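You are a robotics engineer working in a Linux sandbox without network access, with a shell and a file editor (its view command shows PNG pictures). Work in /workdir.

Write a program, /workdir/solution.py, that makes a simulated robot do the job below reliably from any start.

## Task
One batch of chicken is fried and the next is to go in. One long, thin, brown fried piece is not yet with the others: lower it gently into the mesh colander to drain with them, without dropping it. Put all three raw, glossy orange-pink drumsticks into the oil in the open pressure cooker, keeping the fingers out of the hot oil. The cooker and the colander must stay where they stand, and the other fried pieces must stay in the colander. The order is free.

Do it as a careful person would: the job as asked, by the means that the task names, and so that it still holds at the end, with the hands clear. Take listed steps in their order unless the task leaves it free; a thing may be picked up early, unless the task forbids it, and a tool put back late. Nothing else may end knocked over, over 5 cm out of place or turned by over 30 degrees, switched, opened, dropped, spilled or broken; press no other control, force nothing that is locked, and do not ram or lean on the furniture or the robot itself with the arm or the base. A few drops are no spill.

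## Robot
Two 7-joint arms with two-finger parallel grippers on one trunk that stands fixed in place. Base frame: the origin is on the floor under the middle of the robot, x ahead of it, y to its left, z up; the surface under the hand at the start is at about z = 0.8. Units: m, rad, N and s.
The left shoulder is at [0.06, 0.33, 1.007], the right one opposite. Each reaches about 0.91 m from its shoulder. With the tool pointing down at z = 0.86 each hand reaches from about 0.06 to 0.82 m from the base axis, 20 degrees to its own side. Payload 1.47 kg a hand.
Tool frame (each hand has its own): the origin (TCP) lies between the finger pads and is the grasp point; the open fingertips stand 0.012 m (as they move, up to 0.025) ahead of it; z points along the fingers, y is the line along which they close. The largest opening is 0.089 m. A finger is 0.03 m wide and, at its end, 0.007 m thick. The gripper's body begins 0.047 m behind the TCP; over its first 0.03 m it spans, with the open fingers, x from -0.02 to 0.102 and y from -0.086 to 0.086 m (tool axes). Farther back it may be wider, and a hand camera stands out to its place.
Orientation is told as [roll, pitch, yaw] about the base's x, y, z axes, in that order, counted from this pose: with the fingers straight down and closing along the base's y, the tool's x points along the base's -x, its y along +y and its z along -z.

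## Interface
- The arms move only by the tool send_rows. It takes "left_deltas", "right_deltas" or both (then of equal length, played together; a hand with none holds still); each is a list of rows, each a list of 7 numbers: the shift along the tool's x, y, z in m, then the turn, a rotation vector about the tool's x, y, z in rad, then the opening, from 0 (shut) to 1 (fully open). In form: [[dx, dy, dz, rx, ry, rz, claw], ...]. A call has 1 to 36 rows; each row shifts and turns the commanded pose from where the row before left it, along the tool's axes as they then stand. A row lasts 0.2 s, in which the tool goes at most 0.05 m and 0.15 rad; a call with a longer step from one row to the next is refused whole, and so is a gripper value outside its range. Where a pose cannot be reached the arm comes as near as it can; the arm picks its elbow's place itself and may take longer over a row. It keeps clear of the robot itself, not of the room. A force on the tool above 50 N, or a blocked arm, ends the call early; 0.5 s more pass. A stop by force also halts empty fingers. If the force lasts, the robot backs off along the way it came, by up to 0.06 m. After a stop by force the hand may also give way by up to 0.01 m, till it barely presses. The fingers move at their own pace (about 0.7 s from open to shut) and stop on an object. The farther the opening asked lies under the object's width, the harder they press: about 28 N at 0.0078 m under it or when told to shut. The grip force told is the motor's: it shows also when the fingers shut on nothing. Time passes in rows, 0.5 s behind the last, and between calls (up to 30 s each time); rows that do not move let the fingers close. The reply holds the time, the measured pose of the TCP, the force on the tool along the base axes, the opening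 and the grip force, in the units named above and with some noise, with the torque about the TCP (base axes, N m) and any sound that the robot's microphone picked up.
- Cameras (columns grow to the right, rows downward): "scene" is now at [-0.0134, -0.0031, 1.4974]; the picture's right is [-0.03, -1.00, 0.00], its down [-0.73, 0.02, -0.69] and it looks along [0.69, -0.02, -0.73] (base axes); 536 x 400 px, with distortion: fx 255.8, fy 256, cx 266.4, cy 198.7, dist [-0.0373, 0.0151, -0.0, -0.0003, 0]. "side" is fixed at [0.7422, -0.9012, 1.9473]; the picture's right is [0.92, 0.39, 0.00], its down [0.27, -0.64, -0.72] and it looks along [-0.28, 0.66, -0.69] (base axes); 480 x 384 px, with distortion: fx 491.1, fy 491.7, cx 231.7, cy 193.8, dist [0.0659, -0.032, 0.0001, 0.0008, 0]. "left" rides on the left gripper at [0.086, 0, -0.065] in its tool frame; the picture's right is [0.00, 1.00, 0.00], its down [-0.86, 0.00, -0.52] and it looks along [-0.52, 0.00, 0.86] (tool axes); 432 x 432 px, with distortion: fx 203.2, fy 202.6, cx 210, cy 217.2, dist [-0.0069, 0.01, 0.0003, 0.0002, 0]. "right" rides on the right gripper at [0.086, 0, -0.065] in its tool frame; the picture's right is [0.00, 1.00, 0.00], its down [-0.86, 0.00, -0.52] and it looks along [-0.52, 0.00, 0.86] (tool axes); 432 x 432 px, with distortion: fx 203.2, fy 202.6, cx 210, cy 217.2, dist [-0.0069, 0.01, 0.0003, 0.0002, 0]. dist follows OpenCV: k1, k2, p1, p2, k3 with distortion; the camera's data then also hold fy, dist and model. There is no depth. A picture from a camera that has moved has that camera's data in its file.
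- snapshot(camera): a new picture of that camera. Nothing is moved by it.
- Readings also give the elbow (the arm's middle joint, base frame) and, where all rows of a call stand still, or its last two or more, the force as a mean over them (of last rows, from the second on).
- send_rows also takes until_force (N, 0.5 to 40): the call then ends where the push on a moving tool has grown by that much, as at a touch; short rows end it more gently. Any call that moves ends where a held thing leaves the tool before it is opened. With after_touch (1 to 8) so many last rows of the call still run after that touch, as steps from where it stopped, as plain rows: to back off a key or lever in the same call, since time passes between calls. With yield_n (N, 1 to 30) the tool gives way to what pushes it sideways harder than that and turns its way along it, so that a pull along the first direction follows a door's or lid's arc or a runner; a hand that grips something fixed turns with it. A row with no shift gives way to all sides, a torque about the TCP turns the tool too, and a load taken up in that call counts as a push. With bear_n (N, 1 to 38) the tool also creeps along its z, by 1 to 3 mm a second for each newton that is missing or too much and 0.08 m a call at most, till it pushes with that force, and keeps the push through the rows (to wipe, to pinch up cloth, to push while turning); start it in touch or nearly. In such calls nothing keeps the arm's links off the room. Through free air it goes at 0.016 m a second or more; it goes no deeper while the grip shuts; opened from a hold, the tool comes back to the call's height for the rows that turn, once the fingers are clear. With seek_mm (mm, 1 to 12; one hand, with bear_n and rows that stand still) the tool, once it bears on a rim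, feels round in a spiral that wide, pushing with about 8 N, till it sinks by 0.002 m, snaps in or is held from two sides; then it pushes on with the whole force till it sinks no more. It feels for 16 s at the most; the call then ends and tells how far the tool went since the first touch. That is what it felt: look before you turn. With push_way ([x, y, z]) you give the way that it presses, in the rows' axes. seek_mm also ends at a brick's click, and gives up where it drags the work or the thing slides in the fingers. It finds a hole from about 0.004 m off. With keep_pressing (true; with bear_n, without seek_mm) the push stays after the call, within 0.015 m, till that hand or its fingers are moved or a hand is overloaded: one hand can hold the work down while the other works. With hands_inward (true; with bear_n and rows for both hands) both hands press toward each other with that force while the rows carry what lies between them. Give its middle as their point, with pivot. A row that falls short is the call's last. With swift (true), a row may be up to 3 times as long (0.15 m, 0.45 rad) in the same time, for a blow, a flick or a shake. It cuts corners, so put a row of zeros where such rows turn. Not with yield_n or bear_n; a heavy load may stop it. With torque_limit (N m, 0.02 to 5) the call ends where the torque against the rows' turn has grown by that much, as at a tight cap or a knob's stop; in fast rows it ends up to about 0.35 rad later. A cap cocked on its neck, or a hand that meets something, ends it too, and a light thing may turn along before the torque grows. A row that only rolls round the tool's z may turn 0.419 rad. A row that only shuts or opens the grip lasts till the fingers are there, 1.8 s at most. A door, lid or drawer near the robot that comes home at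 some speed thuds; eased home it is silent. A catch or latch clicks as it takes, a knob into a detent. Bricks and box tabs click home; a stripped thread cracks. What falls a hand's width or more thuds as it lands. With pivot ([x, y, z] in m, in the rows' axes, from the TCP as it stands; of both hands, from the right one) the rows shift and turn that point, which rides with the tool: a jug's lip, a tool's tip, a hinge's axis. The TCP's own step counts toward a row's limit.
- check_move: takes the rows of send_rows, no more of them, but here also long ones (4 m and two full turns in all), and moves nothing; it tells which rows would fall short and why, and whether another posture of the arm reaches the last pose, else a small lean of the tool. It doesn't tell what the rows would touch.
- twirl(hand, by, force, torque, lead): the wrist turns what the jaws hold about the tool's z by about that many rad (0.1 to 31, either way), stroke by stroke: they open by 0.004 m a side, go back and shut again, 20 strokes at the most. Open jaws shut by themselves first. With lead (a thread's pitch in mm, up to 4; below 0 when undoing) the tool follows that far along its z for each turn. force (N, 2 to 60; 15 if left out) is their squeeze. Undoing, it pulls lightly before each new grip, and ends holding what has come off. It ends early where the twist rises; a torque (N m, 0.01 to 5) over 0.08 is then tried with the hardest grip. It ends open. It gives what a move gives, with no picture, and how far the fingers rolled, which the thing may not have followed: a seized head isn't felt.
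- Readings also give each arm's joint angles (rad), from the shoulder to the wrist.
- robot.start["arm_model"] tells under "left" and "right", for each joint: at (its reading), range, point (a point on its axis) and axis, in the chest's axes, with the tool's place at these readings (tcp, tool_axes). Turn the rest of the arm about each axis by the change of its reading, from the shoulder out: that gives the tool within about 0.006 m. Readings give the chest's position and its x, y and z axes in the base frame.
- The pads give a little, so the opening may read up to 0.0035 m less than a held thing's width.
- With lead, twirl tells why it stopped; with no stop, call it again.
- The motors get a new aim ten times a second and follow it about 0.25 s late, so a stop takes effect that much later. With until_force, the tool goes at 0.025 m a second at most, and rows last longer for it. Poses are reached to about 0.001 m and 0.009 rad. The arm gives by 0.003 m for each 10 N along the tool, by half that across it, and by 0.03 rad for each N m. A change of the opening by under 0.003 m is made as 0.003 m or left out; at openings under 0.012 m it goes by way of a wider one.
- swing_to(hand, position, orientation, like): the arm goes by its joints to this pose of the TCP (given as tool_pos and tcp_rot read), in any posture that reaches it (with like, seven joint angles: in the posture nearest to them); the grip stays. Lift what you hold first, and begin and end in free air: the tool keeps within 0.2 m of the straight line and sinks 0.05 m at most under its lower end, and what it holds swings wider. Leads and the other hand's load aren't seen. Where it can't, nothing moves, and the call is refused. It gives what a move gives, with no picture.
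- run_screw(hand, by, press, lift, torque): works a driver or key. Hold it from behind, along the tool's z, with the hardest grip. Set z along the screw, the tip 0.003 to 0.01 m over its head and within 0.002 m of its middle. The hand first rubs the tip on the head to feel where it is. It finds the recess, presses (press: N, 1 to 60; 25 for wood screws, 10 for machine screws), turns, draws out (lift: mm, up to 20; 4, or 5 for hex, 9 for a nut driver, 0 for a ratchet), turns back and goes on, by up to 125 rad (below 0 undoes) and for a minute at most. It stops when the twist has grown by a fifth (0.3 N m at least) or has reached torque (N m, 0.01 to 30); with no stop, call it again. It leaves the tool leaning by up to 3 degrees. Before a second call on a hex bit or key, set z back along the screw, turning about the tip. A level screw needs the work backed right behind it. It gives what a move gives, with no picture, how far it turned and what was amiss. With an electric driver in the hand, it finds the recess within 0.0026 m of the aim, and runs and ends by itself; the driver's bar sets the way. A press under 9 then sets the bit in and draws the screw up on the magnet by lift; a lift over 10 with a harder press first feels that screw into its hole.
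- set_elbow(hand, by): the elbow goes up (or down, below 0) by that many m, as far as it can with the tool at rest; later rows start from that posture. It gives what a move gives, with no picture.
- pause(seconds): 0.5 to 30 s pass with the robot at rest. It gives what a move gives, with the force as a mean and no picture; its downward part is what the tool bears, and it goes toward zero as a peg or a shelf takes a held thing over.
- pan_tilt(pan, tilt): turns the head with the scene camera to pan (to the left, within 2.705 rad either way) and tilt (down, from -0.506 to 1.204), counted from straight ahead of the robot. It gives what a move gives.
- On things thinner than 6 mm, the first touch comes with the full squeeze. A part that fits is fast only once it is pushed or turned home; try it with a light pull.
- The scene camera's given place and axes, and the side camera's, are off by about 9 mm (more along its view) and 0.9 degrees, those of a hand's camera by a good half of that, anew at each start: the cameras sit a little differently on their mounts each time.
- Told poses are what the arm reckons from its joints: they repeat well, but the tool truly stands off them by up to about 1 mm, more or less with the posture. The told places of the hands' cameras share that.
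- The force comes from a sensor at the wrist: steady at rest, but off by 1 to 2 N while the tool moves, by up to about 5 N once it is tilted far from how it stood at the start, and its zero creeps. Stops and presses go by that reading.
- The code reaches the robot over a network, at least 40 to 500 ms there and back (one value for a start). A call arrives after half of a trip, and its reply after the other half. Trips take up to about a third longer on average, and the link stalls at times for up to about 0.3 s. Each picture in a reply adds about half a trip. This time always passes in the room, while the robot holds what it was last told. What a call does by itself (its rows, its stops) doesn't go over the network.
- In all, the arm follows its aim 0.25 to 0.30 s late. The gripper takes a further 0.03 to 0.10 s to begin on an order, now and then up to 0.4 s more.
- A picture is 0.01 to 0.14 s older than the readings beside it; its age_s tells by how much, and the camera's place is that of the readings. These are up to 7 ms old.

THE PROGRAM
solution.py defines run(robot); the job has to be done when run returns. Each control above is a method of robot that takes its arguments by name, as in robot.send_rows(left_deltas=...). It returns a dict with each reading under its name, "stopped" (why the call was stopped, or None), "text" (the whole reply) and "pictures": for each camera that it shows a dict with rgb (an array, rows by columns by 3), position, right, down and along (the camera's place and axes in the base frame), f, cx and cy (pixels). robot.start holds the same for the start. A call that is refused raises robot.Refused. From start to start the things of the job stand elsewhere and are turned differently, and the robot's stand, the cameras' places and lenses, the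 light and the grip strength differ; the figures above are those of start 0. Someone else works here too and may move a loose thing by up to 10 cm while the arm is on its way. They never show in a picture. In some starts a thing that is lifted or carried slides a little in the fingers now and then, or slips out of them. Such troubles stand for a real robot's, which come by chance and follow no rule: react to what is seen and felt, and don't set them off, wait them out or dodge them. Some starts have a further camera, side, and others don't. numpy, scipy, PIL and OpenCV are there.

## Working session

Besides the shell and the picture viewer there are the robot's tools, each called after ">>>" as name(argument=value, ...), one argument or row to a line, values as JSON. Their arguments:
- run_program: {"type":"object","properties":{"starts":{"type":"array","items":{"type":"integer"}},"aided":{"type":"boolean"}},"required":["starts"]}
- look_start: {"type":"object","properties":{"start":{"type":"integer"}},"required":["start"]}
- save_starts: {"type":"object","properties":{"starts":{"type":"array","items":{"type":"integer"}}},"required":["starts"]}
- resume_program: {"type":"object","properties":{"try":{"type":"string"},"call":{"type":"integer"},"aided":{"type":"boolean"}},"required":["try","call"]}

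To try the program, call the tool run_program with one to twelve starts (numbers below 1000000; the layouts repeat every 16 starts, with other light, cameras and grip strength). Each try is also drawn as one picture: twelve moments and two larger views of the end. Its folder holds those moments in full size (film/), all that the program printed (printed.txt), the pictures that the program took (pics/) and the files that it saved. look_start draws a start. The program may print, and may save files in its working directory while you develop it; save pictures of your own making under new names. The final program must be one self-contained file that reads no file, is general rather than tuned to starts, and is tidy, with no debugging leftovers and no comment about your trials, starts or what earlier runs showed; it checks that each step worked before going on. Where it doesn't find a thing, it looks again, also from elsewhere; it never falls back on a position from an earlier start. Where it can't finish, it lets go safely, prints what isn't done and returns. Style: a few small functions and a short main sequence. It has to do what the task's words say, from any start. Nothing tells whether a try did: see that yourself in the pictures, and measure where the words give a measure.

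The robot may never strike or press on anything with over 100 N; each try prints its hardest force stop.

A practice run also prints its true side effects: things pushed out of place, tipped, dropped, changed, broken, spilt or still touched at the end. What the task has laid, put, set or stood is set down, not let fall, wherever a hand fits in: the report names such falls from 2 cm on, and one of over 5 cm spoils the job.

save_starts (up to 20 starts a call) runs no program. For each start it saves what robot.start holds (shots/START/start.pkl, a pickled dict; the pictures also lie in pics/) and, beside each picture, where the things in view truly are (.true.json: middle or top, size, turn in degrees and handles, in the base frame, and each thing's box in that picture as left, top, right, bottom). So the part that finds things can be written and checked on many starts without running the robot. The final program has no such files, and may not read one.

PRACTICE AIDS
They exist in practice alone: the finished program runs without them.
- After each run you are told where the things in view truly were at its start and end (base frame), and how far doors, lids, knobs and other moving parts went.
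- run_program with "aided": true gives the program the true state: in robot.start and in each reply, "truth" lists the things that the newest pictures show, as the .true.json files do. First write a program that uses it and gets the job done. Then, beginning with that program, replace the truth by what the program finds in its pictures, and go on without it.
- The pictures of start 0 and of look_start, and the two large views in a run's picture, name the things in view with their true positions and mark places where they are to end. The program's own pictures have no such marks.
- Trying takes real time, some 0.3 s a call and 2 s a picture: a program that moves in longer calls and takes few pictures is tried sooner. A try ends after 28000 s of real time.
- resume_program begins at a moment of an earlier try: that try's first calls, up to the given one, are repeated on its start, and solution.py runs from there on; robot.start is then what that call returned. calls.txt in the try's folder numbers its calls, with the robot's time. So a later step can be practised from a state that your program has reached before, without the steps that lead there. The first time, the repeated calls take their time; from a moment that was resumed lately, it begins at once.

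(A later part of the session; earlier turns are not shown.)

View /workdir/v/a.png

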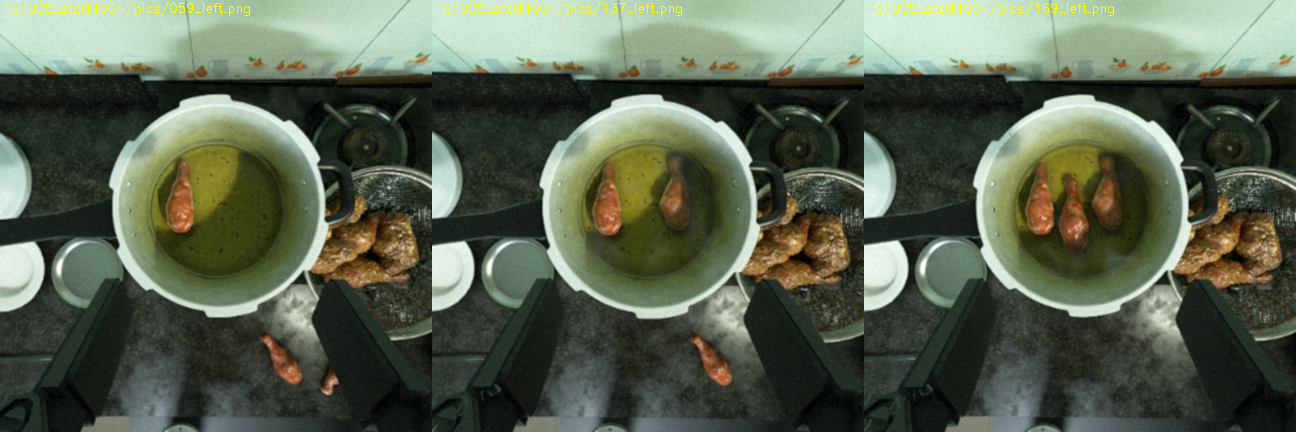

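```bash
cd /workdir && cat core.py
```

```text
"""Puts the three raw drumsticks into the cooker's oil and the stray fried piece into the colander.

The left hand handles the raw meat and the right hand the fried piece. A pose is
[x, y, z, heading, lean_x, lean_y]: the heading is the way the hand camera stands out, and
the lean is the angle by which the fingers point away from straight down, along x and y.
"""
from dataclasses import dataclass
from itertools import combinations, product

import cv2
import numpy as np
from scipy.ndimage import binary_fill_holes
from scipy.optimize import least_squares
from scipy.signal import fftconvolve
from scipy.spatial.transform import Rotation

COUNTER, KNOBS, STOVE, OIL = 0.80, 0.878, 0.895, 0.955    # heights
LYING = COUNTER + 0.02                      # height of the axis of a piece on the counter
LANE_X, CARRY_Z = 0.34, 0.95                # the free lane along the counter
COOKER_RIM, COOKER_RADIUS = 1.055, 0.107
COLANDER_RIM, COLANDER_RADIUS = 0.995, 0.12
FULL_GAP, SLACK = 0.0888, 0.026             # the widest opening, and the play round a piece
DIP_TILT = 0.55                             # meat on the cooker's floor, fingertips above the oil
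DRUMSTICKS, DRUMSTICK_AREA = 3, 0.004       # how many there are, and what one covers from above
CELL = 0.004                                # the grain of the maps of what lies in a vessel
# Half widths along a piece, from its thick end to its thin end.
OUTLINE = {'raw': ([-0.062, -0.045, -0.02, 0.028, 0.062], [0.01, 0.021, 0.025, 0.011, 0.011]),
           'fried': ([-0.058, 0.0, 0.058], [0.011, 0.015, 0.011])}


class Mishap(Exception):
    """A step did not end as it should."""


@dataclass
class Piece:
    kind: str
    xy: np.ndarray
    heading: float

    def point(self, along):
        return self.xy + along * unit(self.heading)

    def covers(self, xy, margin=0.0):
        along, across = (xy - self.xy) @ unit(self.heading), (xy - self.xy) @ unit(self.heading + np.pi / 2)
        places, widths = OUTLINE[self.kind]
        return (abs(along) < places[-1] + margin) & (abs(across) < np.interp(along, places, widths) + margin)


@dataclass(frozen=True)
class Hold:
    """A way to hold a piece."""
    along: float    # where, from its middle toward its thin end
    width: float
    force: float    # firm enough to carry it, too light to crush it
    depth: float    # height of the fingertips over the counter
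    leans: tuple    # the tilts and rolls of the hand that may be used


UPRIGHT = ((0, 0),)
LEANING = UPRIGHT + ((0, 0.2), (0, -0.2), (0, 0.4), (0, -0.4), (0.3, 0), (-0.3, 0))
BY_BONE = Hold(along=0.039, width=0.022, force=21, depth=0.0015, leans=UPRIGHT)
BY_MEAT = Hold(along=-0.015, width=0.046, force=10, depth=0.0015, leans=LEANING)
BY_MIDDLE = Hold(along=0.0, width=0.033, force=10, depth=0.008, leans=LEANING[:3])


@dataclass
class Grip:
    piece: Piece
    others: list
    hold: Hold
    pose: np.ndarray


@dataclass
class Kitchen:
    cooker: np.ndarray
    colander: np.ndarray
    pile: np.ndarray = None     # the fried pieces' middle, from the colander's
    frying: np.ndarray = None   # places that meat takes up in the oil, from the cooker's middle
    draining: bool = False      # whether the stray piece has been laid in the colander


# ---------------------------------------------------------------- geometry

def unit(angle):
    return np.array([np.cos(angle), np.sin(angle)])


def wrap(angle):
    return (angle + np.pi) % (2 * np.pi) - np.pi


def length(vectors):
    return np.linalg.norm(vectors, axis=-1)


def grid(centre, half, step):
    axes = [c + step * np.arange(-round(h / step), round(h / step) + 1)
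            for c, h in zip(centre, np.broadcast_to(half, 2))]
    return np.stack(np.meshgrid(*axes, indexing='ij'), -1)


def pose_at(xy, z, heading=0.0, tilt=0.0, roll=0.0):
    """Tilt leans the fingers along the heading, roll to the left of it."""
    return np.r_[xy, z, heading, tilt * unit(heading) + roll * unit(heading + np.pi / 2)]


def at_height(pose, z):
    return np.r_[pose[:2], z, pose[3:]]


def drawn_back(pose, z=CARRY_Z):
    """The pose moved along the fingers to the height z."""
    fingers = tool_axes(pose)[:, 2]
    return np.r_[pose[:3] + fingers * (z - pose[2]) / fingers[2], pose[3:]]


def turned(pose, heading):
    """The pose turned about the vertical, lean and all."""
    lean = complex(*pose[4:]) * np.exp(1j * (heading - pose[3]))
    return np.r_[pose[:3], heading, lean.real, lean.imag]


def tool_axes(pose):
    turn = Rotation.from_rotvec([pose[5], -pose[4], 0]) * Rotation.from_rotvec([0, 0, pose[3]])
    return turn.as_matrix() * [1, -1, -1]


def hand_outline(pose, gap):
    """Points on the fingers, knuckles, body, wrist and camera of a hand at this pose."""
    finger, knuckle, tip = gap / 2 + 0.008, 0.054 + 0.36 * gap, 0.025 - 1.65 * gap ** 2
    boxes = [((-0.015, 0.015), (gap / 2, finger), (-0.04, tip)),
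             ((-0.015, 0.015), (-gap / 2, -finger), (-0.04, tip)),
             ((-0.018, 0.018), (-knuckle, knuckle), (-0.075, -0.04)),
             ((-0.058, 0.0), (-0.02, 0.02), (-0.125, -0.078)),
             ((-0.04, 0.04), (-0.052, 0.052), (-0.22, -0.1)),
             ((0.0, 0.102), (-0.025, 0.025), (-0.08, -0.047))]
    shares = np.array(list(product((0, 0.5, 1), (0, 0.5, 1), np.linspace(0, 1, 5))))
    points = np.vstack([low + shares * (high - low) for low, high in np.transpose(boxes, (0, 2, 1))])
    return pose[:3] + points @ tool_axes(pose).T


# ---------------------------------------------------------------- seeing

def camera_axes(pic):
    return np.column_stack([pic['right'], pic['down'], pic['along']])


def lens(pic):
    matrix = [[pic['f'], 0, pic['cx']], [0, pic.get('fy', pic['f']), pic['cy']], [0, 0, 1]]
    return np.array(matrix, float), np.array(pic.get('dist', np.zeros(5)), float)


def remounted(pic, mount):
    """The picture with its camera shifted by mount[:3] and turned by mount[3:]."""
    axes = camera_axes(pic)
    right, down, along = (axes @ Rotation.from_rotvec(mount[3:]).as_matrix()).T
    return {**pic, 'position': pic['position'] + axes @ mount[:3], 'right': right, 'down': down, 'along': along}


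def on_counter(pic, sights):
    rays = sights @ camera_axes(pic).T
    return pic['position'][:2] + rays[:, :2] * (COUNTER - pic['position'][2]) / rays[:, 2:]


def fit_mount(pics):
    """How the camera sits on its mount, such that the pictures agree on the counter's grain."""
    views, pairs = [], []
    for pic in pics:
        grey = np.uint8(255 * np.sqrt(pic['rgb'].mean(2) / 255))
        marks, looks = cv2.SIFT_create(contrastThreshold=0.01).detectAndCompute(grey, None)
        sights = cv2.undistortPoints(cv2.KeyPoint_convert(marks)[:, None], *lens(pic))[:, 0]
        views.append((pic, np.c_[sights, np.ones(len(sights))], looks))
    for (a, sights_a, looks_a), (b, sights_b, looks_b) in combinations(views, 2):
        matches = cv2.BFMatcher(crossCheck=True).match(looks_a, looks_b)
        sights_a, sights_b = sights_a[[m.queryIdx for m in matches]], sights_b[[m.trainIdx for m in matches]]
        near = length(on_counter(a, sights_a) - on_counter(b, sights_b)) < 0.04
        pairs.append((a, sights_a[near], b, sights_b[near]))

    def misfit(mount):
        gaps = [on_counter(remounted(a, mount), u) - on_counter(remounted(b, mount), v) for a, u, b, v in pairs]
        return np.r_[np.vstack(gaps).ravel(), 0.2 * mount[:3], 0.1 * mount[3:]]

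    mount = np.zeros(6)
    for scale in (0.008, 0.002):
        mount = least_squares(misfit, mount, loss='cauchy', f_scale=scale, x_scale=0.01).x
    return mount


def from_above(pic, image, xy, z):
    """The image's values at the places xy of the plane at height z; nan outside the picture."""
    local = (np.dstack([xy, np.full(xy.shape[:2], z)]) - pic['position']) @ camera_axes(pic)
    x, y = np.clip(local[..., :2] / np.maximum(local[..., 2:], 1e-3), -1.3, 1.3).transpose(2, 0, 1)
    matrix, (k1, k2, *_) = lens(pic)
    gain = 1 + k1 * (x * x + y * y) + k2 * (x * x + y * y) ** 2
    u, v = matrix[0, 0] * gain * x + matrix[0, 2], matrix[1, 1] * gain * y + matrix[1, 2]
    return cv2.remap(np.float32(image), np.float32(u), np.float32(v), cv2.INTER_LINEAR, borderValue=np.nan)


def open_fingers(pic):
    """The pixels that the open fingers and the gripper's body may hide."""
    y, x = (np.indices(pic['rgb'].shape[:2]) - [[[pic['cy']]], [[pic['cx']]]]) / pic['f']
    return (y > 0.8) | ((y > 0.14) & (abs(x) > 0.3))


def redness(pic):
    """How red each pixel is, with the colour cast taken out; yellow does not count."""
    rgb = cv2.GaussianBlur(np.float32(pic['rgb']), (0, 0), 0.6)
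    total = rgb.sum(2)
    shares = rgb / (total[..., None] + 1)
    grey = (np.ptp(shares, axis=2) < 0.13) & (total > 60) & (total < 650)
    if grey.sum() > 500:
        rgb /= 3 * np.median(shares[grey], 0)
    r, g, b = rgb.transpose(2, 0, 1) / (rgb.sum(2) + 30)
    return np.where(g - b < 0.21, r - g, 0)


def as_piece(points, red, step):
    """The piece that a red patch is: a drumstick tapers to its bone, the fried piece does not."""
    axis = np.linalg.eigh(np.cov(points.T))[1][:, 1]
    for _ in range(3):
        along = points @ axis
        thin, thick = sorted([points[along < along.min() + 0.045], points[along > along.max() - 0.045]], key=len)
        axis = thin.mean(0) - thick.mean(0)
        axis /= length(axis) + 1e-9
    low, high = np.percentile((points - thin.mean(0)) @ axis, [0.3, 99.7])
    width, taper = len(thick) * step ** 2 / 0.045, len(thick) / len(thin)
    if taper > 1.38 and 0.031 < width < 0.06 and red > 0.135:
        kind = 'raw'
    elif taper < 1.5 and width < 0.035 and red < 0.175:
        kind = 'fried'
    else:
        return None
    middle = thin.mean(0) + axis * (low + high) / 2
    return Piece(kind, middle, np.arctan2(axis[1], axis[0])) if 0.095 < high - low < 0.15 else None


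def find_pieces(pic, kitchen, step=0.002):
    """The whole pieces that the picture shows on the counter."""
    xy = grid((LANE_X, pic['position'][1]), (0.24, 0.45), step)
    red = from_above(pic, np.where(open_fingers(pic), np.nan, redness(pic)), xy, LYING)
    hidden = cv2.dilate(np.uint8(np.isnan(red)), np.ones((5, 5)), borderValue=1) > 0
    red = np.nan_to_num(red)
    peak = cv2.dilate(cv2.GaussianBlur(red, (0, 0), 1.5), np.ones((15, 15)))
    found = []
    for share in (0.5, 0.38, 0.62, 0.74):
        meat = cv2.medianBlur(np.uint8(binary_fill_holes(red > np.maximum(0.07, share * peak))), 5)
        meat = cv2.morphologyEx(meat, cv2.MORPH_OPEN, cv2.getStructuringElement(cv2.MORPH_ELLIPSE, (7, 7)))
        count, labels = cv2.connectedComponents(meat)
        for patch in (labels == k for k in range(1, count)):
            if 0.0018 < patch.sum() * step ** 2 < 0.0075 and not hidden[patch].any():
                piece = as_piece(xy[patch], np.median(red[patch]), step)
                if piece and all(length(piece.xy - other.xy) > 0.03 for other in found):
                    found.append(piece)
    return [piece for piece in found if piece.xy[0] < kitchen.colander[0] - 0.1]


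def find_rim(pics, z, radius, centre, half, step=0.002):
    """The middle of the round rim of this height and size, or None where the pictures show none."""
    xy = grid(centre, half + radius, step)
    offsets = grid((0, 0), radius + 0.01, step) @ [1, 1j]
    band = abs(abs(offsets) - radius) < 0.006
    ring = band * np.exp(-2j * np.angle(offsets)) / band.sum()
    scores = []
    for pic in pics:
        grey = cv2.GaussianBlur(from_above(pic, np.log(pic['rgb'].mean(2) + 25), xy, z), (0, 0), 1.0)
        dx, dy = np.nan_to_num(np.gradient(grey))
        scores.append(fftconvolve((dx + 1j * dy) ** 2 / (dx ** 2 + dy ** 2 + 0.02 ** 2), ring, 'same').real)
    score = np.mean(scores, 0) * (abs(xy - centre) <= half).all(2)
    return xy.reshape(-1, 2)[score.argmax()] if score.max() > 0.3 else None


def find_cooker(pics, near, half):
    return find_rim(pics, COOKER_RIM, COOKER_RADIUS + 0.007, near, half)


def find_colander(pics, near, half):
    return find_rim(pics, COLANDER_RIM, COLANDER_RADIUS, near, half)


def meat_in(pic, centre, radius):
    """The places in a vessel that meat takes up, from the vessel's middle."""
    offsets = grid((0, 0), radius, CELL)
    red = np.nan_to_num(from_above(pic, redness(pic), centre + offsets, OIL))
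    return offsets[(cv2.medianBlur(np.uint8(red > 0.08), 3) > 0) & (length(offsets) < radius)]


def sticks_out(pic, pose):
    """Whether the meat of a drumstick held by its bone still stands out square to the fingers."""
    x, y, z = pose[:3] + tool_axes(pose) @ [-0.06, 0, 0.003]
    return np.mean(from_above(pic, redness(pic), grid((x, y), (0.006, 0.012), 0.002), z) > 0.08) > 0.6


# ---------------------------------------------------------------- moving

class Hand:
    def __init__(self, robot, side):
        self.robot, self.side, self.sign = robot, side, 1 if side == 'left' else -1
        self.mount, self.opening, self.grip = np.zeros(6), FULL_GAP, None
        self.read(robot.start)

    def bearing(self, position):
        """The way from the shoulder; the wrist turns half a turn to either side of it."""
        return np.arctan2(position[1] - 0.33 * self.sign, position[0] - 0.06)

    def read(self, reply):
        position = reply[f'{self.side}_tool_pos']
        axes = Rotation.from_euler('xyz', reply[f'{self.side}_tcp_rot']).as_matrix() * [-1, 1, -1]
        lean = np.arccos(np.clip(-axes[2, 2], -1, 1)) * unit(np.arctan2(axes[1, 2], axes[0, 2]))
        x, y, _ = Rotation.from_rotvec([-lean[1], lean[0], 0]).apply(axes[:, 0])
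        wound = self.bearing(position) + self.sign * reply[f'{self.side}_joint angles'][6]
        self.pose = np.r_[position, wound + wrap(np.arctan2(y, x) - wound), lean]
        self.gap, self.squeeze = reply[f'{self.side}_finger_gap'], reply[f'{self.side}_gripper_force']

    def rows(self, poses, step, turn):
        """Rows through the poses, which turn the wrist the way that it can go."""
        way = [self.pose]
        for pose in poses:
            bearing = self.bearing(pose)
            if length(pose[:2] - way[-1][:2]) < 0.05 and abs(wrap(pose[3] - way[-1][3])) < 0.4:
                bearing = way[-1][3]
            change = np.r_[pose[:3], bearing + wrap(pose[3] - bearing), pose[4:]] - way[-1]
            count = int(max(length(change[:3]) / step, (abs(change[3]) + length(change[4:])) / turn)) + 1
            way += [way[-1] + change * k / count for k in range(1, count + 1)]
        return [np.r_[(b - a)[:3] @ tool_axes(a), Rotation.from_matrix(tool_axes(a).T @ tool_axes(b)).as_rotvec(),
                      self.opening / FULL_GAP].tolist() for a, b in zip(way, way[1:])]

    def send(self, rows, **options):
        """Plays the rows; returns why they were stopped, or None."""
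        for first in range(0, len(rows), 36):
            reply = self.robot.send_rows(**{f'{self.side}_deltas': rows[first:first + 36]}, **options)
            self.read(reply)
< truncated lines 335-363 >
...or to a touch; returns by how much it stayed above the pose."""
        self.send(self.rows([pose], step, 0.14), until_force=force)
        return self.pose[2] - pose[2]

    def set_opening(self, opening):
        self.opening = min(opening, FULL_GAP)
        self.send([[0, 0, 0, 0, 0, 0, self.opening / FULL_GAP]])

    def pinch(self, force):
        """Closes in small steps till the fingers touch, then till they press with about this force."""
        while self.squeeze < force - 5.5 and self.opening > 0.0151:
            missing = (force - self.squeeze) / 3000 if self.squeeze > 2 else 0
            self.set_opening(max(self.opening - max(missing, 0.0031), 0.012))

    def holds(self):
        return self.squeeze > 2 and self.gap > 0.008

    def look(self):
        return remounted(self.robot.snapshot(camera=self.side)['pictures'][self.side], self.mount)


def calibrate(hand):
    """Finds the camera's mounting error from views of the counter at several turns of the hand."""
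    pics = [remounted(hand.robot.start['pictures'][hand.side], hand.mount)]
    turn = np.sign(hand.pose[3])
    for z, heading in ((1.05, 1.9 * turn), (1.0, 0.8 * turn), (1.2, -0.4 * turn)):
        hand.travel(pose_at((LANE_X, 0.24 * hand.sign + 0.05 * turn), z, heading, 0.25))
        pics.append(hand.look())
    hand.mount = fit_mount(pics)
    return True


def park(hand):
    hand.travel(pose_at((LANE_X, 0.52 * hand.sign), 1.18))
    return True


def find_kitchen(hand):
    """Looks down on the stove from pairs of places, till the cooker and the colander are found."""
    for y in (0.12, 0.35, -0.1):
        pics = []
        for aside in (0.08, -0.08):
            hand.move(pose_at((0.5, y + aside), 1.25, tilt=0.55))
            pics.append(hand.look())
        cooker, colander = find_cooker(pics, (0.62, y), 0.25), find_colander(pics, (0.62, y), 0.25)
        if cooker is not None and colander is not None and length(cooker - colander) > 0.2:
            pile = meat_in(pics[1], colander, 0.09)
            if len(pile) > 100:
                return Kitchen(cooker, colander, pile.mean(0), np.zeros((0, 2)))
    raise Mishap('the cooker and the colander were not found')


# ---------------------------------------------------------------- taking a piece

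def survey(hand, kind, kitchen):
    """The pieces on the counter, from the first place that shows one of this kind."""
    hand.opening = FULL_GAP
    for y, z, heading in ((0.2, 1.2, 0), (0.45, 1.2, 0), (0.3, 1.1, 1.2), (0.05, 1.1, -1.2), (-0.1, 1.2, 0)):
        hand.travel(pose_at((LANE_X + 0.02, y * hand.sign), z, heading * hand.sign))
        pieces = find_pieces(hand.look(), kitchen)
        if any(piece.kind == kind for piece in pieces):
            return pieces
    return []


def is_clear(points, kitchen, others, margin=0.008):
    """Whether the points stay clear of the stove, the vessels and the other pieces."""
    xy, z = points[:, :2], points[:, 2] - margin
    depth = xy[:, 0] - kitchen.colander[0] + margin
    bowl = np.interp(points[:, 2], (STOVE, STOVE + 0.05, COLANDER_RIM), (0.07, 0.11, COLANDER_RADIUS + 0.002))
    blocked = ((depth > -0.085) & (z < STOVE)) | ((depth > -0.105) & (z < KNOBS))
    blocked |= (length(xy - kitchen.colander) < bowl + margin) & (z < COLANDER_RIM)
    blocked |= (length(xy - kitchen.cooker) < COOKER_RADIUS + 0.02 + margin) & (z < COOKER_RIM)
    for piece in others:
        blocked |= piece.covers(xy, margin / 2) & (z < LYING + 0.02)
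    return not blocked.any()


def grip_pose(piece, hold, turn, lean):
    pose = pose_at(piece.point(hold.along), LYING, piece.heading + turn, *lean)
    lowest = min(hand_outline(pose, gap)[:, 2].min() for gap in (hold.width, hold.width + SLACK))
    return drawn_back(pose, LYING + COUNTER + hold.depth - lowest)


def swept(pose, gap):
    """Points that the hand passes on its way down to a grip."""
    way = np.linspace(drawn_back(pose), pose, 7)
    return np.vstack([hand_outline(drawn_back(pose), FULL_GAP)] + [hand_outline(step, gap) for step in way])


def plan_grip(hand, piece, pieces, kitchen):
    """The best grip that is clear and within reach, or None. A drumstick is best held by its bone,
    with the camera on that side; failing that it is taken by the meat, to be laid down better."""
    others = [other for other in pieces if other is not piece]
    turns = sorted((0, np.pi), key=lambda turn: abs(wrap(piece.heading + turn - hand.bearing(piece.xy))))
    ways = [(BY_BONE, [0]), (BY_MEAT, turns)] if piece.kind == 'raw' else [(BY_MIDDLE, turns)]
    for hold, turns in ways:
        for lean, skew, turn in product(hold.leans, (0, 0.2, -0.2), turns):
            pose = grip_pose(piece, hold, turn + skew, lean)
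            if (abs(wrap(pose[3] - hand.bearing(pose))) < 3.0
                    and is_clear(swept(pose, hold.width + SLACK), kitchen, others)
                    and hand.reaches(drawn_back(pose), pose)):
                return Grip(piece, others, hold, pose)
    return None


def best_grip(hand, wanted, pieces, kitchen):
    """The grip on the easiest of the wanted pieces; taking that one makes room for the others."""
    grips = [grip for grip in (plan_grip(hand, piece, pieces, kitchen) for piece in wanted) if grip]
    if not grips:
        raise Mishap(f'there is no clear grip on the {wanted[0].kind} piece')
    return min(grips, key=lambda grip: (grip.hold is BY_MEAT, grip.piece.xy[0]))


def aim(hand, grip, kitchen):
    """Brings the hand over the piece, following it if it has been moved; returns the grip as planned from there."""
    for _ in range(3):
        earlier = grip.piece
        hand.travel(drawn_back(grip.pose))
        seen = sorted(find_pieces(hand.look(), kitchen), key=lambda piece: length(piece.xy - earlier.xy))
        if not seen or seen[0].kind != earlier.kind or length(seen[0].xy - earlier.xy) > 0.12:
            break
        unseen = [other for other in grip.others if all(length(other.xy - piece.xy) > 0.04 for piece in seen)]
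        grip = best_grip(hand, seen[:1], seen + unseen, kitchen)
        if length(grip.piece.xy - earlier.xy) < 0.025:
            return grip
    raise Mishap(f'the {earlier.kind} piece is not where it was')


def check_hold(hand):
    """Tightens the grip if it has eased."""
    hand.pinch(hand.grip.hold.force - 3)
    if not hand.holds():
        raise Mishap('the piece has slipped out')


def take(hand, grip):
    """Lifts the piece. If the fingers are stopped early twice at one place, it lies on something higher."""
    hold, pose = grip.hold, grip.pose
    again = hand.grip is not None and length(hand.grip.pose[:2] - pose[:2]) < 0.01
    hand.grip, hand.opening = grip, hold.width + SLACK
    hand.move(*hand.route(drawn_back(pose)), drawn_back(pose, pose[2] + 0.055))
    if hand.lower(pose, force=4) > (0.022 if again else 0.004):
        raise Mishap('the fingers met something on their way down')
    hand.pinch(hold.force)
    if not hand.holds() or abs(hand.gap - hold.width) > 0.008:
        hand.set_opening(hold.width + SLACK)
        raise Mishap('the fingers did not close on the piece as planned')
    hand.move(drawn_back(pose), step=0.025)
    check_hold(hand)


def pick_up(hand, kind, kitchen):
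    """Takes a piece of this kind off the counter; tells whether there was one."""
    pieces = survey(hand, kind, kitchen)
    if pieces:
        grip = best_grip(hand, [piece for piece in pieces if piece.kind == kind], pieces, kitchen)
        take(hand, aim(hand, grip, kitchen))
    return bool(pieces)


def level_out(hand, pose):
    """A drumstick that hangs down from the fingers meets the counter early: an arc about its meat lays it flat."""
    slopes = np.arcsin(np.clip((np.array([hand.pose[2], pose[2]]) - COUNTER - 0.038) / 0.085, -1, 0.97))
    start = hand.pose[:2] - 0.085 * np.cos(slopes[0]) * unit(pose[3])
    arc = [np.r_[start + 0.085 * np.cos(slope) * unit(pose[3]), COUNTER + 0.038 + 0.085 * np.sin(slope), pose[3:]]
           for slope in np.linspace(*slopes, 9)]
    hand.send(hand.rows(arc[1:], 0.005, 0.14), until_force=8)


def let_go(hand, clear_z):
    hand.set_opening(hand.gap + 0.018)
    hand.move(at_height(hand.pose, hand.pose[2] + 0.03), step=0.015)
    hand.move(at_height(hand.pose, clear_z))


def lay_down(hand):
    """Sets the held piece down along the lane, on a free spot where it is easy to take."""
    grip = hand.grip
    spots = grid((LANE_X - 0.01, grip.pose[1]), (0.04, 0.2), 0.02).reshape(-1, 2)
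    aside = abs(spots[:, 1] - 0.2 * hand.sign)
    spots = spots[aside < max(0.2, abs(grip.pose[1] - 0.2 * hand.sign) + 0.01)]
    cost = length(spots - grip.pose[:2])
    for piece in grip.others:
        cost += 10 * np.maximum(0, (0.15 if piece.kind == 'raw' else 0.18) - length(spots - piece.xy))
    pose = turned(np.r_[spots[cost.argmin()], grip.pose[2:]], np.copysign(np.pi / 2, np.sin(grip.pose[3])))
    hand.travel(at_height(pose, CARRY_Z))
    if hand.lower(at_height(pose, pose[2] - 0.005), force=3) > 0.02 and grip.hold is BY_BONE:
        level_out(hand, pose)
    let_go(hand, CARRY_Z)


def recover(hand):
    """Rises into free air, and lays down whatever the hand still holds."""
    rim = COOKER_RIM if hand.side == 'left' else COLANDER_RIM
    if hand.pose[0] > 0.5 and hand.pose[2] < rim + 0.09:
        hand.move(at_height(hand.pose, rim + 0.11))
    elif hand.pose[2] < CARRY_Z - 0.01:
        hand.move(drawn_back(hand.pose))
    if hand.holds():
        lay_down(hand)


# ---------------------------------------------------------------- putting it in its place

def confirmed(known, seen):
    """A vessel's place: as first measured from two sides, unless a fresh look shows that it has been moved."""
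    if seen is None:
        raise Mishap('the vessel is not under the hand')
    return seen if length(seen - known) > 0.012 else known


def cooker_slot(frying):
    """The dipping pose, from the cooker's middle, that fits and gives the drumstick the most room.
    Toward the wall the hand leans sideways, so that its knuckles stay near the middle."""
    taken = frying if len(frying) else grid((0, -COOKER_RADIUS), (0.1, 0), 0.01).reshape(-1, 2)
    along = np.linspace(-0.05, 0.05, 6)
    slots = []
    for heading, ahead, aside in product(np.linspace(-0.6, 0.6, 9), (0.015, 0.025, 0.035, 0.045), np.linspace(-0.048, 0.048, 17)):
        forward, left, roll = unit(heading), unit(heading + np.pi / 2), 8.5 * aside
        pose = pose_at(ahead * forward + aside * left, 0, heading, DIP_TILT, roll)
        pose[2] = OIL + 0.016 - hand_outline(pose, 0.04)[:, 2].min()
        points = hand_outline(pose, 0.04)
        axis = pose[:2] + 0.03 * roll * left + np.outer(along - 0.02, forward)
        if (length(points[points[:, 2] < COOKER_RIM + 0.008, :2]).max() < COOKER_RADIUS - 0.011
                and length(axis).max() < COOKER_RADIUS - 0.023):
            room = length(axis[:, None] - taken).min(1) - np.interp(along, *OUTLINE['raw'])
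            slots.append((room.min() + room.mean(), pose))
    return max(slots, key=lambda slot: slot[0])[1]


def over_cooker(kitchen):
    """The pose from which the camera looks straight down into the cooker."""
    return pose_at(kitchen.cooker - (0.06, 0), COOKER_RIM + 0.14, tilt=DIP_TILT)


def into_cooker(hand, kitchen):
    """Dips the drumstick meat first and lets go of its bone above the oil."""
    hand.travel(over_cooker(kitchen))
    check_hold(hand)
    pic = hand.look()
    if not sticks_out(pic, hand.pose):
        raise Mishap('the drumstick has swung down in the fingers')
    kitchen.cooker = confirmed(kitchen.cooker, find_cooker([pic], kitchen.cooker, 0.11))
    slot = cooker_slot(kitchen.frying) + np.r_[kitchen.cooker, 0, 0, 0, 0]
    hand.move(at_height(slot, COOKER_RIM + 0.1))
    if hand.lower(slot, force=4) > 0.022 and hand.holds():
        raise Mishap('the drumstick did not go down to the oil')
    let_go(hand, COOKER_RIM + 0.11)


def count_frying(hand, kitchen):
    """Looks into the cooker; tells how many drumsticks lie in the oil."""
    hand.opening = FULL_GAP
    hand.travel(over_cooker(kitchen))
    kitchen.frying = meat_in(hand.look(), kitchen.cooker, COOKER_RADIUS - 0.005)
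    return round(len(kitchen.frying) * CELL ** 2 / DRUMSTICK_AREA)


def over_colander(hand, kitchen):
    """The pose above the fried pieces, leaning no more than the arm needs to get there."""
    for roll in (0.22, 0.36, 0.5):
        pose = pose_at(kitchen.colander + kitchen.pile / 2, COLANDER_RIM + 0.11, -np.pi / 2, roll=roll)
        if hand.reaches(pose):
            return pose
    raise Mishap('the colander is out of reach')


def into_colander(hand, kitchen):
    """Lowers the fried piece till it lies on the others."""
    hand.travel(over_colander(hand, kitchen))
    kitchen.colander = confirmed(kitchen.colander, find_colander([hand.look()], kitchen.colander, 0.11))
    hand.travel(over_colander(hand, kitchen))
    check_hold(hand)
    hand.lower(at_height(hand.pose, COLANDER_RIM + 0.02), force=3)
    hand.lower(at_height(hand.pose, COLANDER_RIM - 0.05), force=2, step=0.0015)
    if hand.pose[2] > COLANDER_RIM + 0.015 or not hand.holds():
        raise Mishap('the fried piece did not go down into the colander')
    let_go(hand, COLANDER_RIM + 0.11)


# ---------------------------------------------------------------- the job

def fry_next(hand, kitchen):
    """Deals with one drumstick; tells whether all of them are in the oil."""
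    if pick_up(hand, 'raw', kitchen):
        if hand.grip.hold is BY_MEAT:
            lay_down(hand)
            return False
        into_cooker(hand, kitchen)
    return count_frying(hand, kitchen) >= DRUMSTICKS


def drain_stray(hand, kitchen):
    """Tells whether the stray piece has been laid in the colander and is no longer on the counter."""
    if not pick_up(hand, 'fried', kitchen):
        return kitchen.draining
    into_colander(hand, kitchen)
    kitchen.draining = True
    return False


def persist(times, step, hand, *args):
    """Repeats a step till it has a result, each time from free air and with an empty hand."""
    for _ in range(times):
        try:
            recover(hand)
            result = step(hand, *args)
            if result:
                return result
        except (Mishap, hand.robot.Refused) as mishap:
            print(f'Starting afresh: {mishap}')
    return None


def run(robot):
    left, right = Hand(robot, 'left'), Hand(robot, 'right')
    persist(2, calibrate, right)
    persist(2, park, right)
    persist(2, calibrate, left)
    kitchen = persist(2, find_kitchen, left)
    frying = kitchen and persist(14, fry_next, left, kitchen)
    persist(3, park, left)
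    draining = kitchen and persist(7, drain_stray, right, kitchen)
    persist(3, park, right)
    print('All drumsticks are in the oil.' if frying else 'Not done: not all drumsticks were seen in the oil.')
    print('The fried piece is in the colander.' if draining else 'Not done: the fried piece is not in the colander.')
```

```bash
cd /workdir && cat dev.py && cat faults.py && cat t15.py && ls runs | tail -8
```

```text
# ==== DEV ====
import functools, traceback
np.set_printoptions(precision=3, suppress=True, linewidth=200)
_log = open('log.txt', 'w')
_T = [0.0, 0]
def LOG(*a): print(f'[{_T[1]} {_T[0]:.0f}s]', *a, file=_log, flush=True)
def _short(x):
    if isinstance(x, np.ndarray) and x.size > 12: return f'arr{x.shape}'
    if isinstance(x, Kitchen): return f'K({x.cooker} {x.colander} {x.pile})'
    if isinstance(x, Piece): return f'{x.kind}{x.xy}@{np.degrees(x.heading):.0f}'
    if isinstance(x, Grip): return f'G({_short(x.piece)} hold{x.hold.along} {x.pose})'
    if isinstance(x, Hold): return f'hold{x.along}'
    if isinstance(x, (list, tuple)): return '[' + ', '.join(map(_short, x)) + ']'
    return str(x)
def _trace(name):
    f = globals()[name]
    @functools.wraps(f)
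    def g(*a, **k):
        try: r = f(*a, **k)
        except Mishap as m:
            LOG(name, 'MISHAP', m); raise
        LOG(name, '->', _short(r), round(g.score, 2) if hasattr(g, 'score') else ''); return r
    globals()[name] = g
for _n in 'fit_mount find_pieces find_rim meat_in best_grip count_frying sticks_out take lay_down cooker_slot into_cooker into_colander find_kitchen'.split():
    if _n in globals(): _trace(_n)
class _Spy:
    def __init__(s, r): s._r = r; s.start = r.start; s.Refused = r.Refused
    def __getattr__(s, name):
        def call(**k):
            o = getattr(s._r, name)(**k); _T[1] += 1 + 0 * (name == 'check_move'); _T[0] = o.get('time_s', _T[0])
            side = 'left' if 'left_deltas' in k else 'right'
            if name == 'send_rows' and not (o[side + '_gripper_force'] < 1 and not any(k[side + '_deltas'][-1][:6])):
                LOG(' ', side[0], len(k[side + '_deltas']), 'uf' if 'until_force' in k else '', np.array(o[side + '_tool_pos']), np.round(o[side + '_tcp_rot'], 2), 'gap', o[side + '_finger_gap'], o[side + '_gripper_force'], 'F', np.round(o[side + '_force'], 1), 'j7', o[side + '_joint angles'][6], (o['stopped'] or '')[:110], [l for l in o['text'].split('\n') if 'sound' in l.lower() or 'hear' in l.lower()] or '')
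            elif name == 'check_move': ('fall short' in o['text']) and LOG('  check', o['text'][:150])
            elif name == 'snapshot' and 'truth' in o:
                LOG('  truth', *[f"{t['name'][:4]}{np.array(t['centre'])}@{t.get('yaw', 0):.0f}" for t in o['truth'] if t['name'].startswith(('mari', 'long'))])
            return o
        return call
_run = run
def run(robot):
    try: _run(_Spy(robot))
    except Exception: LOG(traceback.format_exc()); raise

# ==== FAULT EMULATION (practice only) ====
_F = {'drops': 2, 'shifts': 1}
_send0, _aim0, _run1 = Hand.send, aim, run
def _send(self, rows, **o):
    rng = _F['rng']
    if self.holds() and not o and len(rows) >= 4 and _F['drops'] and self.pose[0] < 0.5 and rng.random() < 0.22:
        _F['drops'] -= 1
        k = rng.integers(2, len(rows))
        rows = [list(r) for r in rows[:k + 3]]
        for r in rows[k - 2:]: r[6] = min(1, r[6] + 0.25)
        _send0(self, rows)
        LOG('>>> DROP', k, self.pose)
        _send0(self, [[0] * 6 + [self.opening / FULL_GAP]])
        return 'the held thing left the tool'
    return _send0(self, rows, **o)
Hand.send = _send
def aim(hand, grip, kitchen):
    grip = _aim0(hand, grip, kitchen); rng = _F['rng']
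    if _F['shifts'] and rng.random() < 0.25:
        d = rng.uniform(0.015, 0.06) * unit(rng.uniform(0, 7))
        if grip.pose[0] + d[0] < 0.41:
            _F['shifts'] -= 1
            grip.pose = grip.pose + np.r_[d, 0, 0, 0, 0]; LOG('>>> SHIFT', d)
    return grip
def run(robot):
    _F['rng'] = np.random.default_rng(int(robot.start['pictures']['scene']['rgb'].sum()))
    _run1(robot)
from core import *
for tilt in (0.55,0.45):
  print('tilt',tilt)
  for aside in (0,0.024,0.03,0.036,0.042,0.048):
    for k in (6,7,8.5,10):
        row=''
        for ahead in (0.0,0.005,0.01,0.015,0.02,0.025,0.03,0.035,0.04):
            pose = pose_at((ahead,aside), 0, 0, tilt, k*aside)
            pose[2] = OIL + 0.016 - hand_outline(pose, 0.04)[:, 2].min()
            p=hand_outline(pose,0.04)
            row+=' %5.1f'%(1000*(COOKER_RADIUS-length(p[p[:,2]<COOKER_RIM+0.008,:2]).max()))
        print(aside,k,'z%.3f'%pose[2],row)
        if aside==0: break
028_start4004
028_start4005
028_start4006
028_start4007
029_start4004
030_start4004
031_start4004
032_start4004
```

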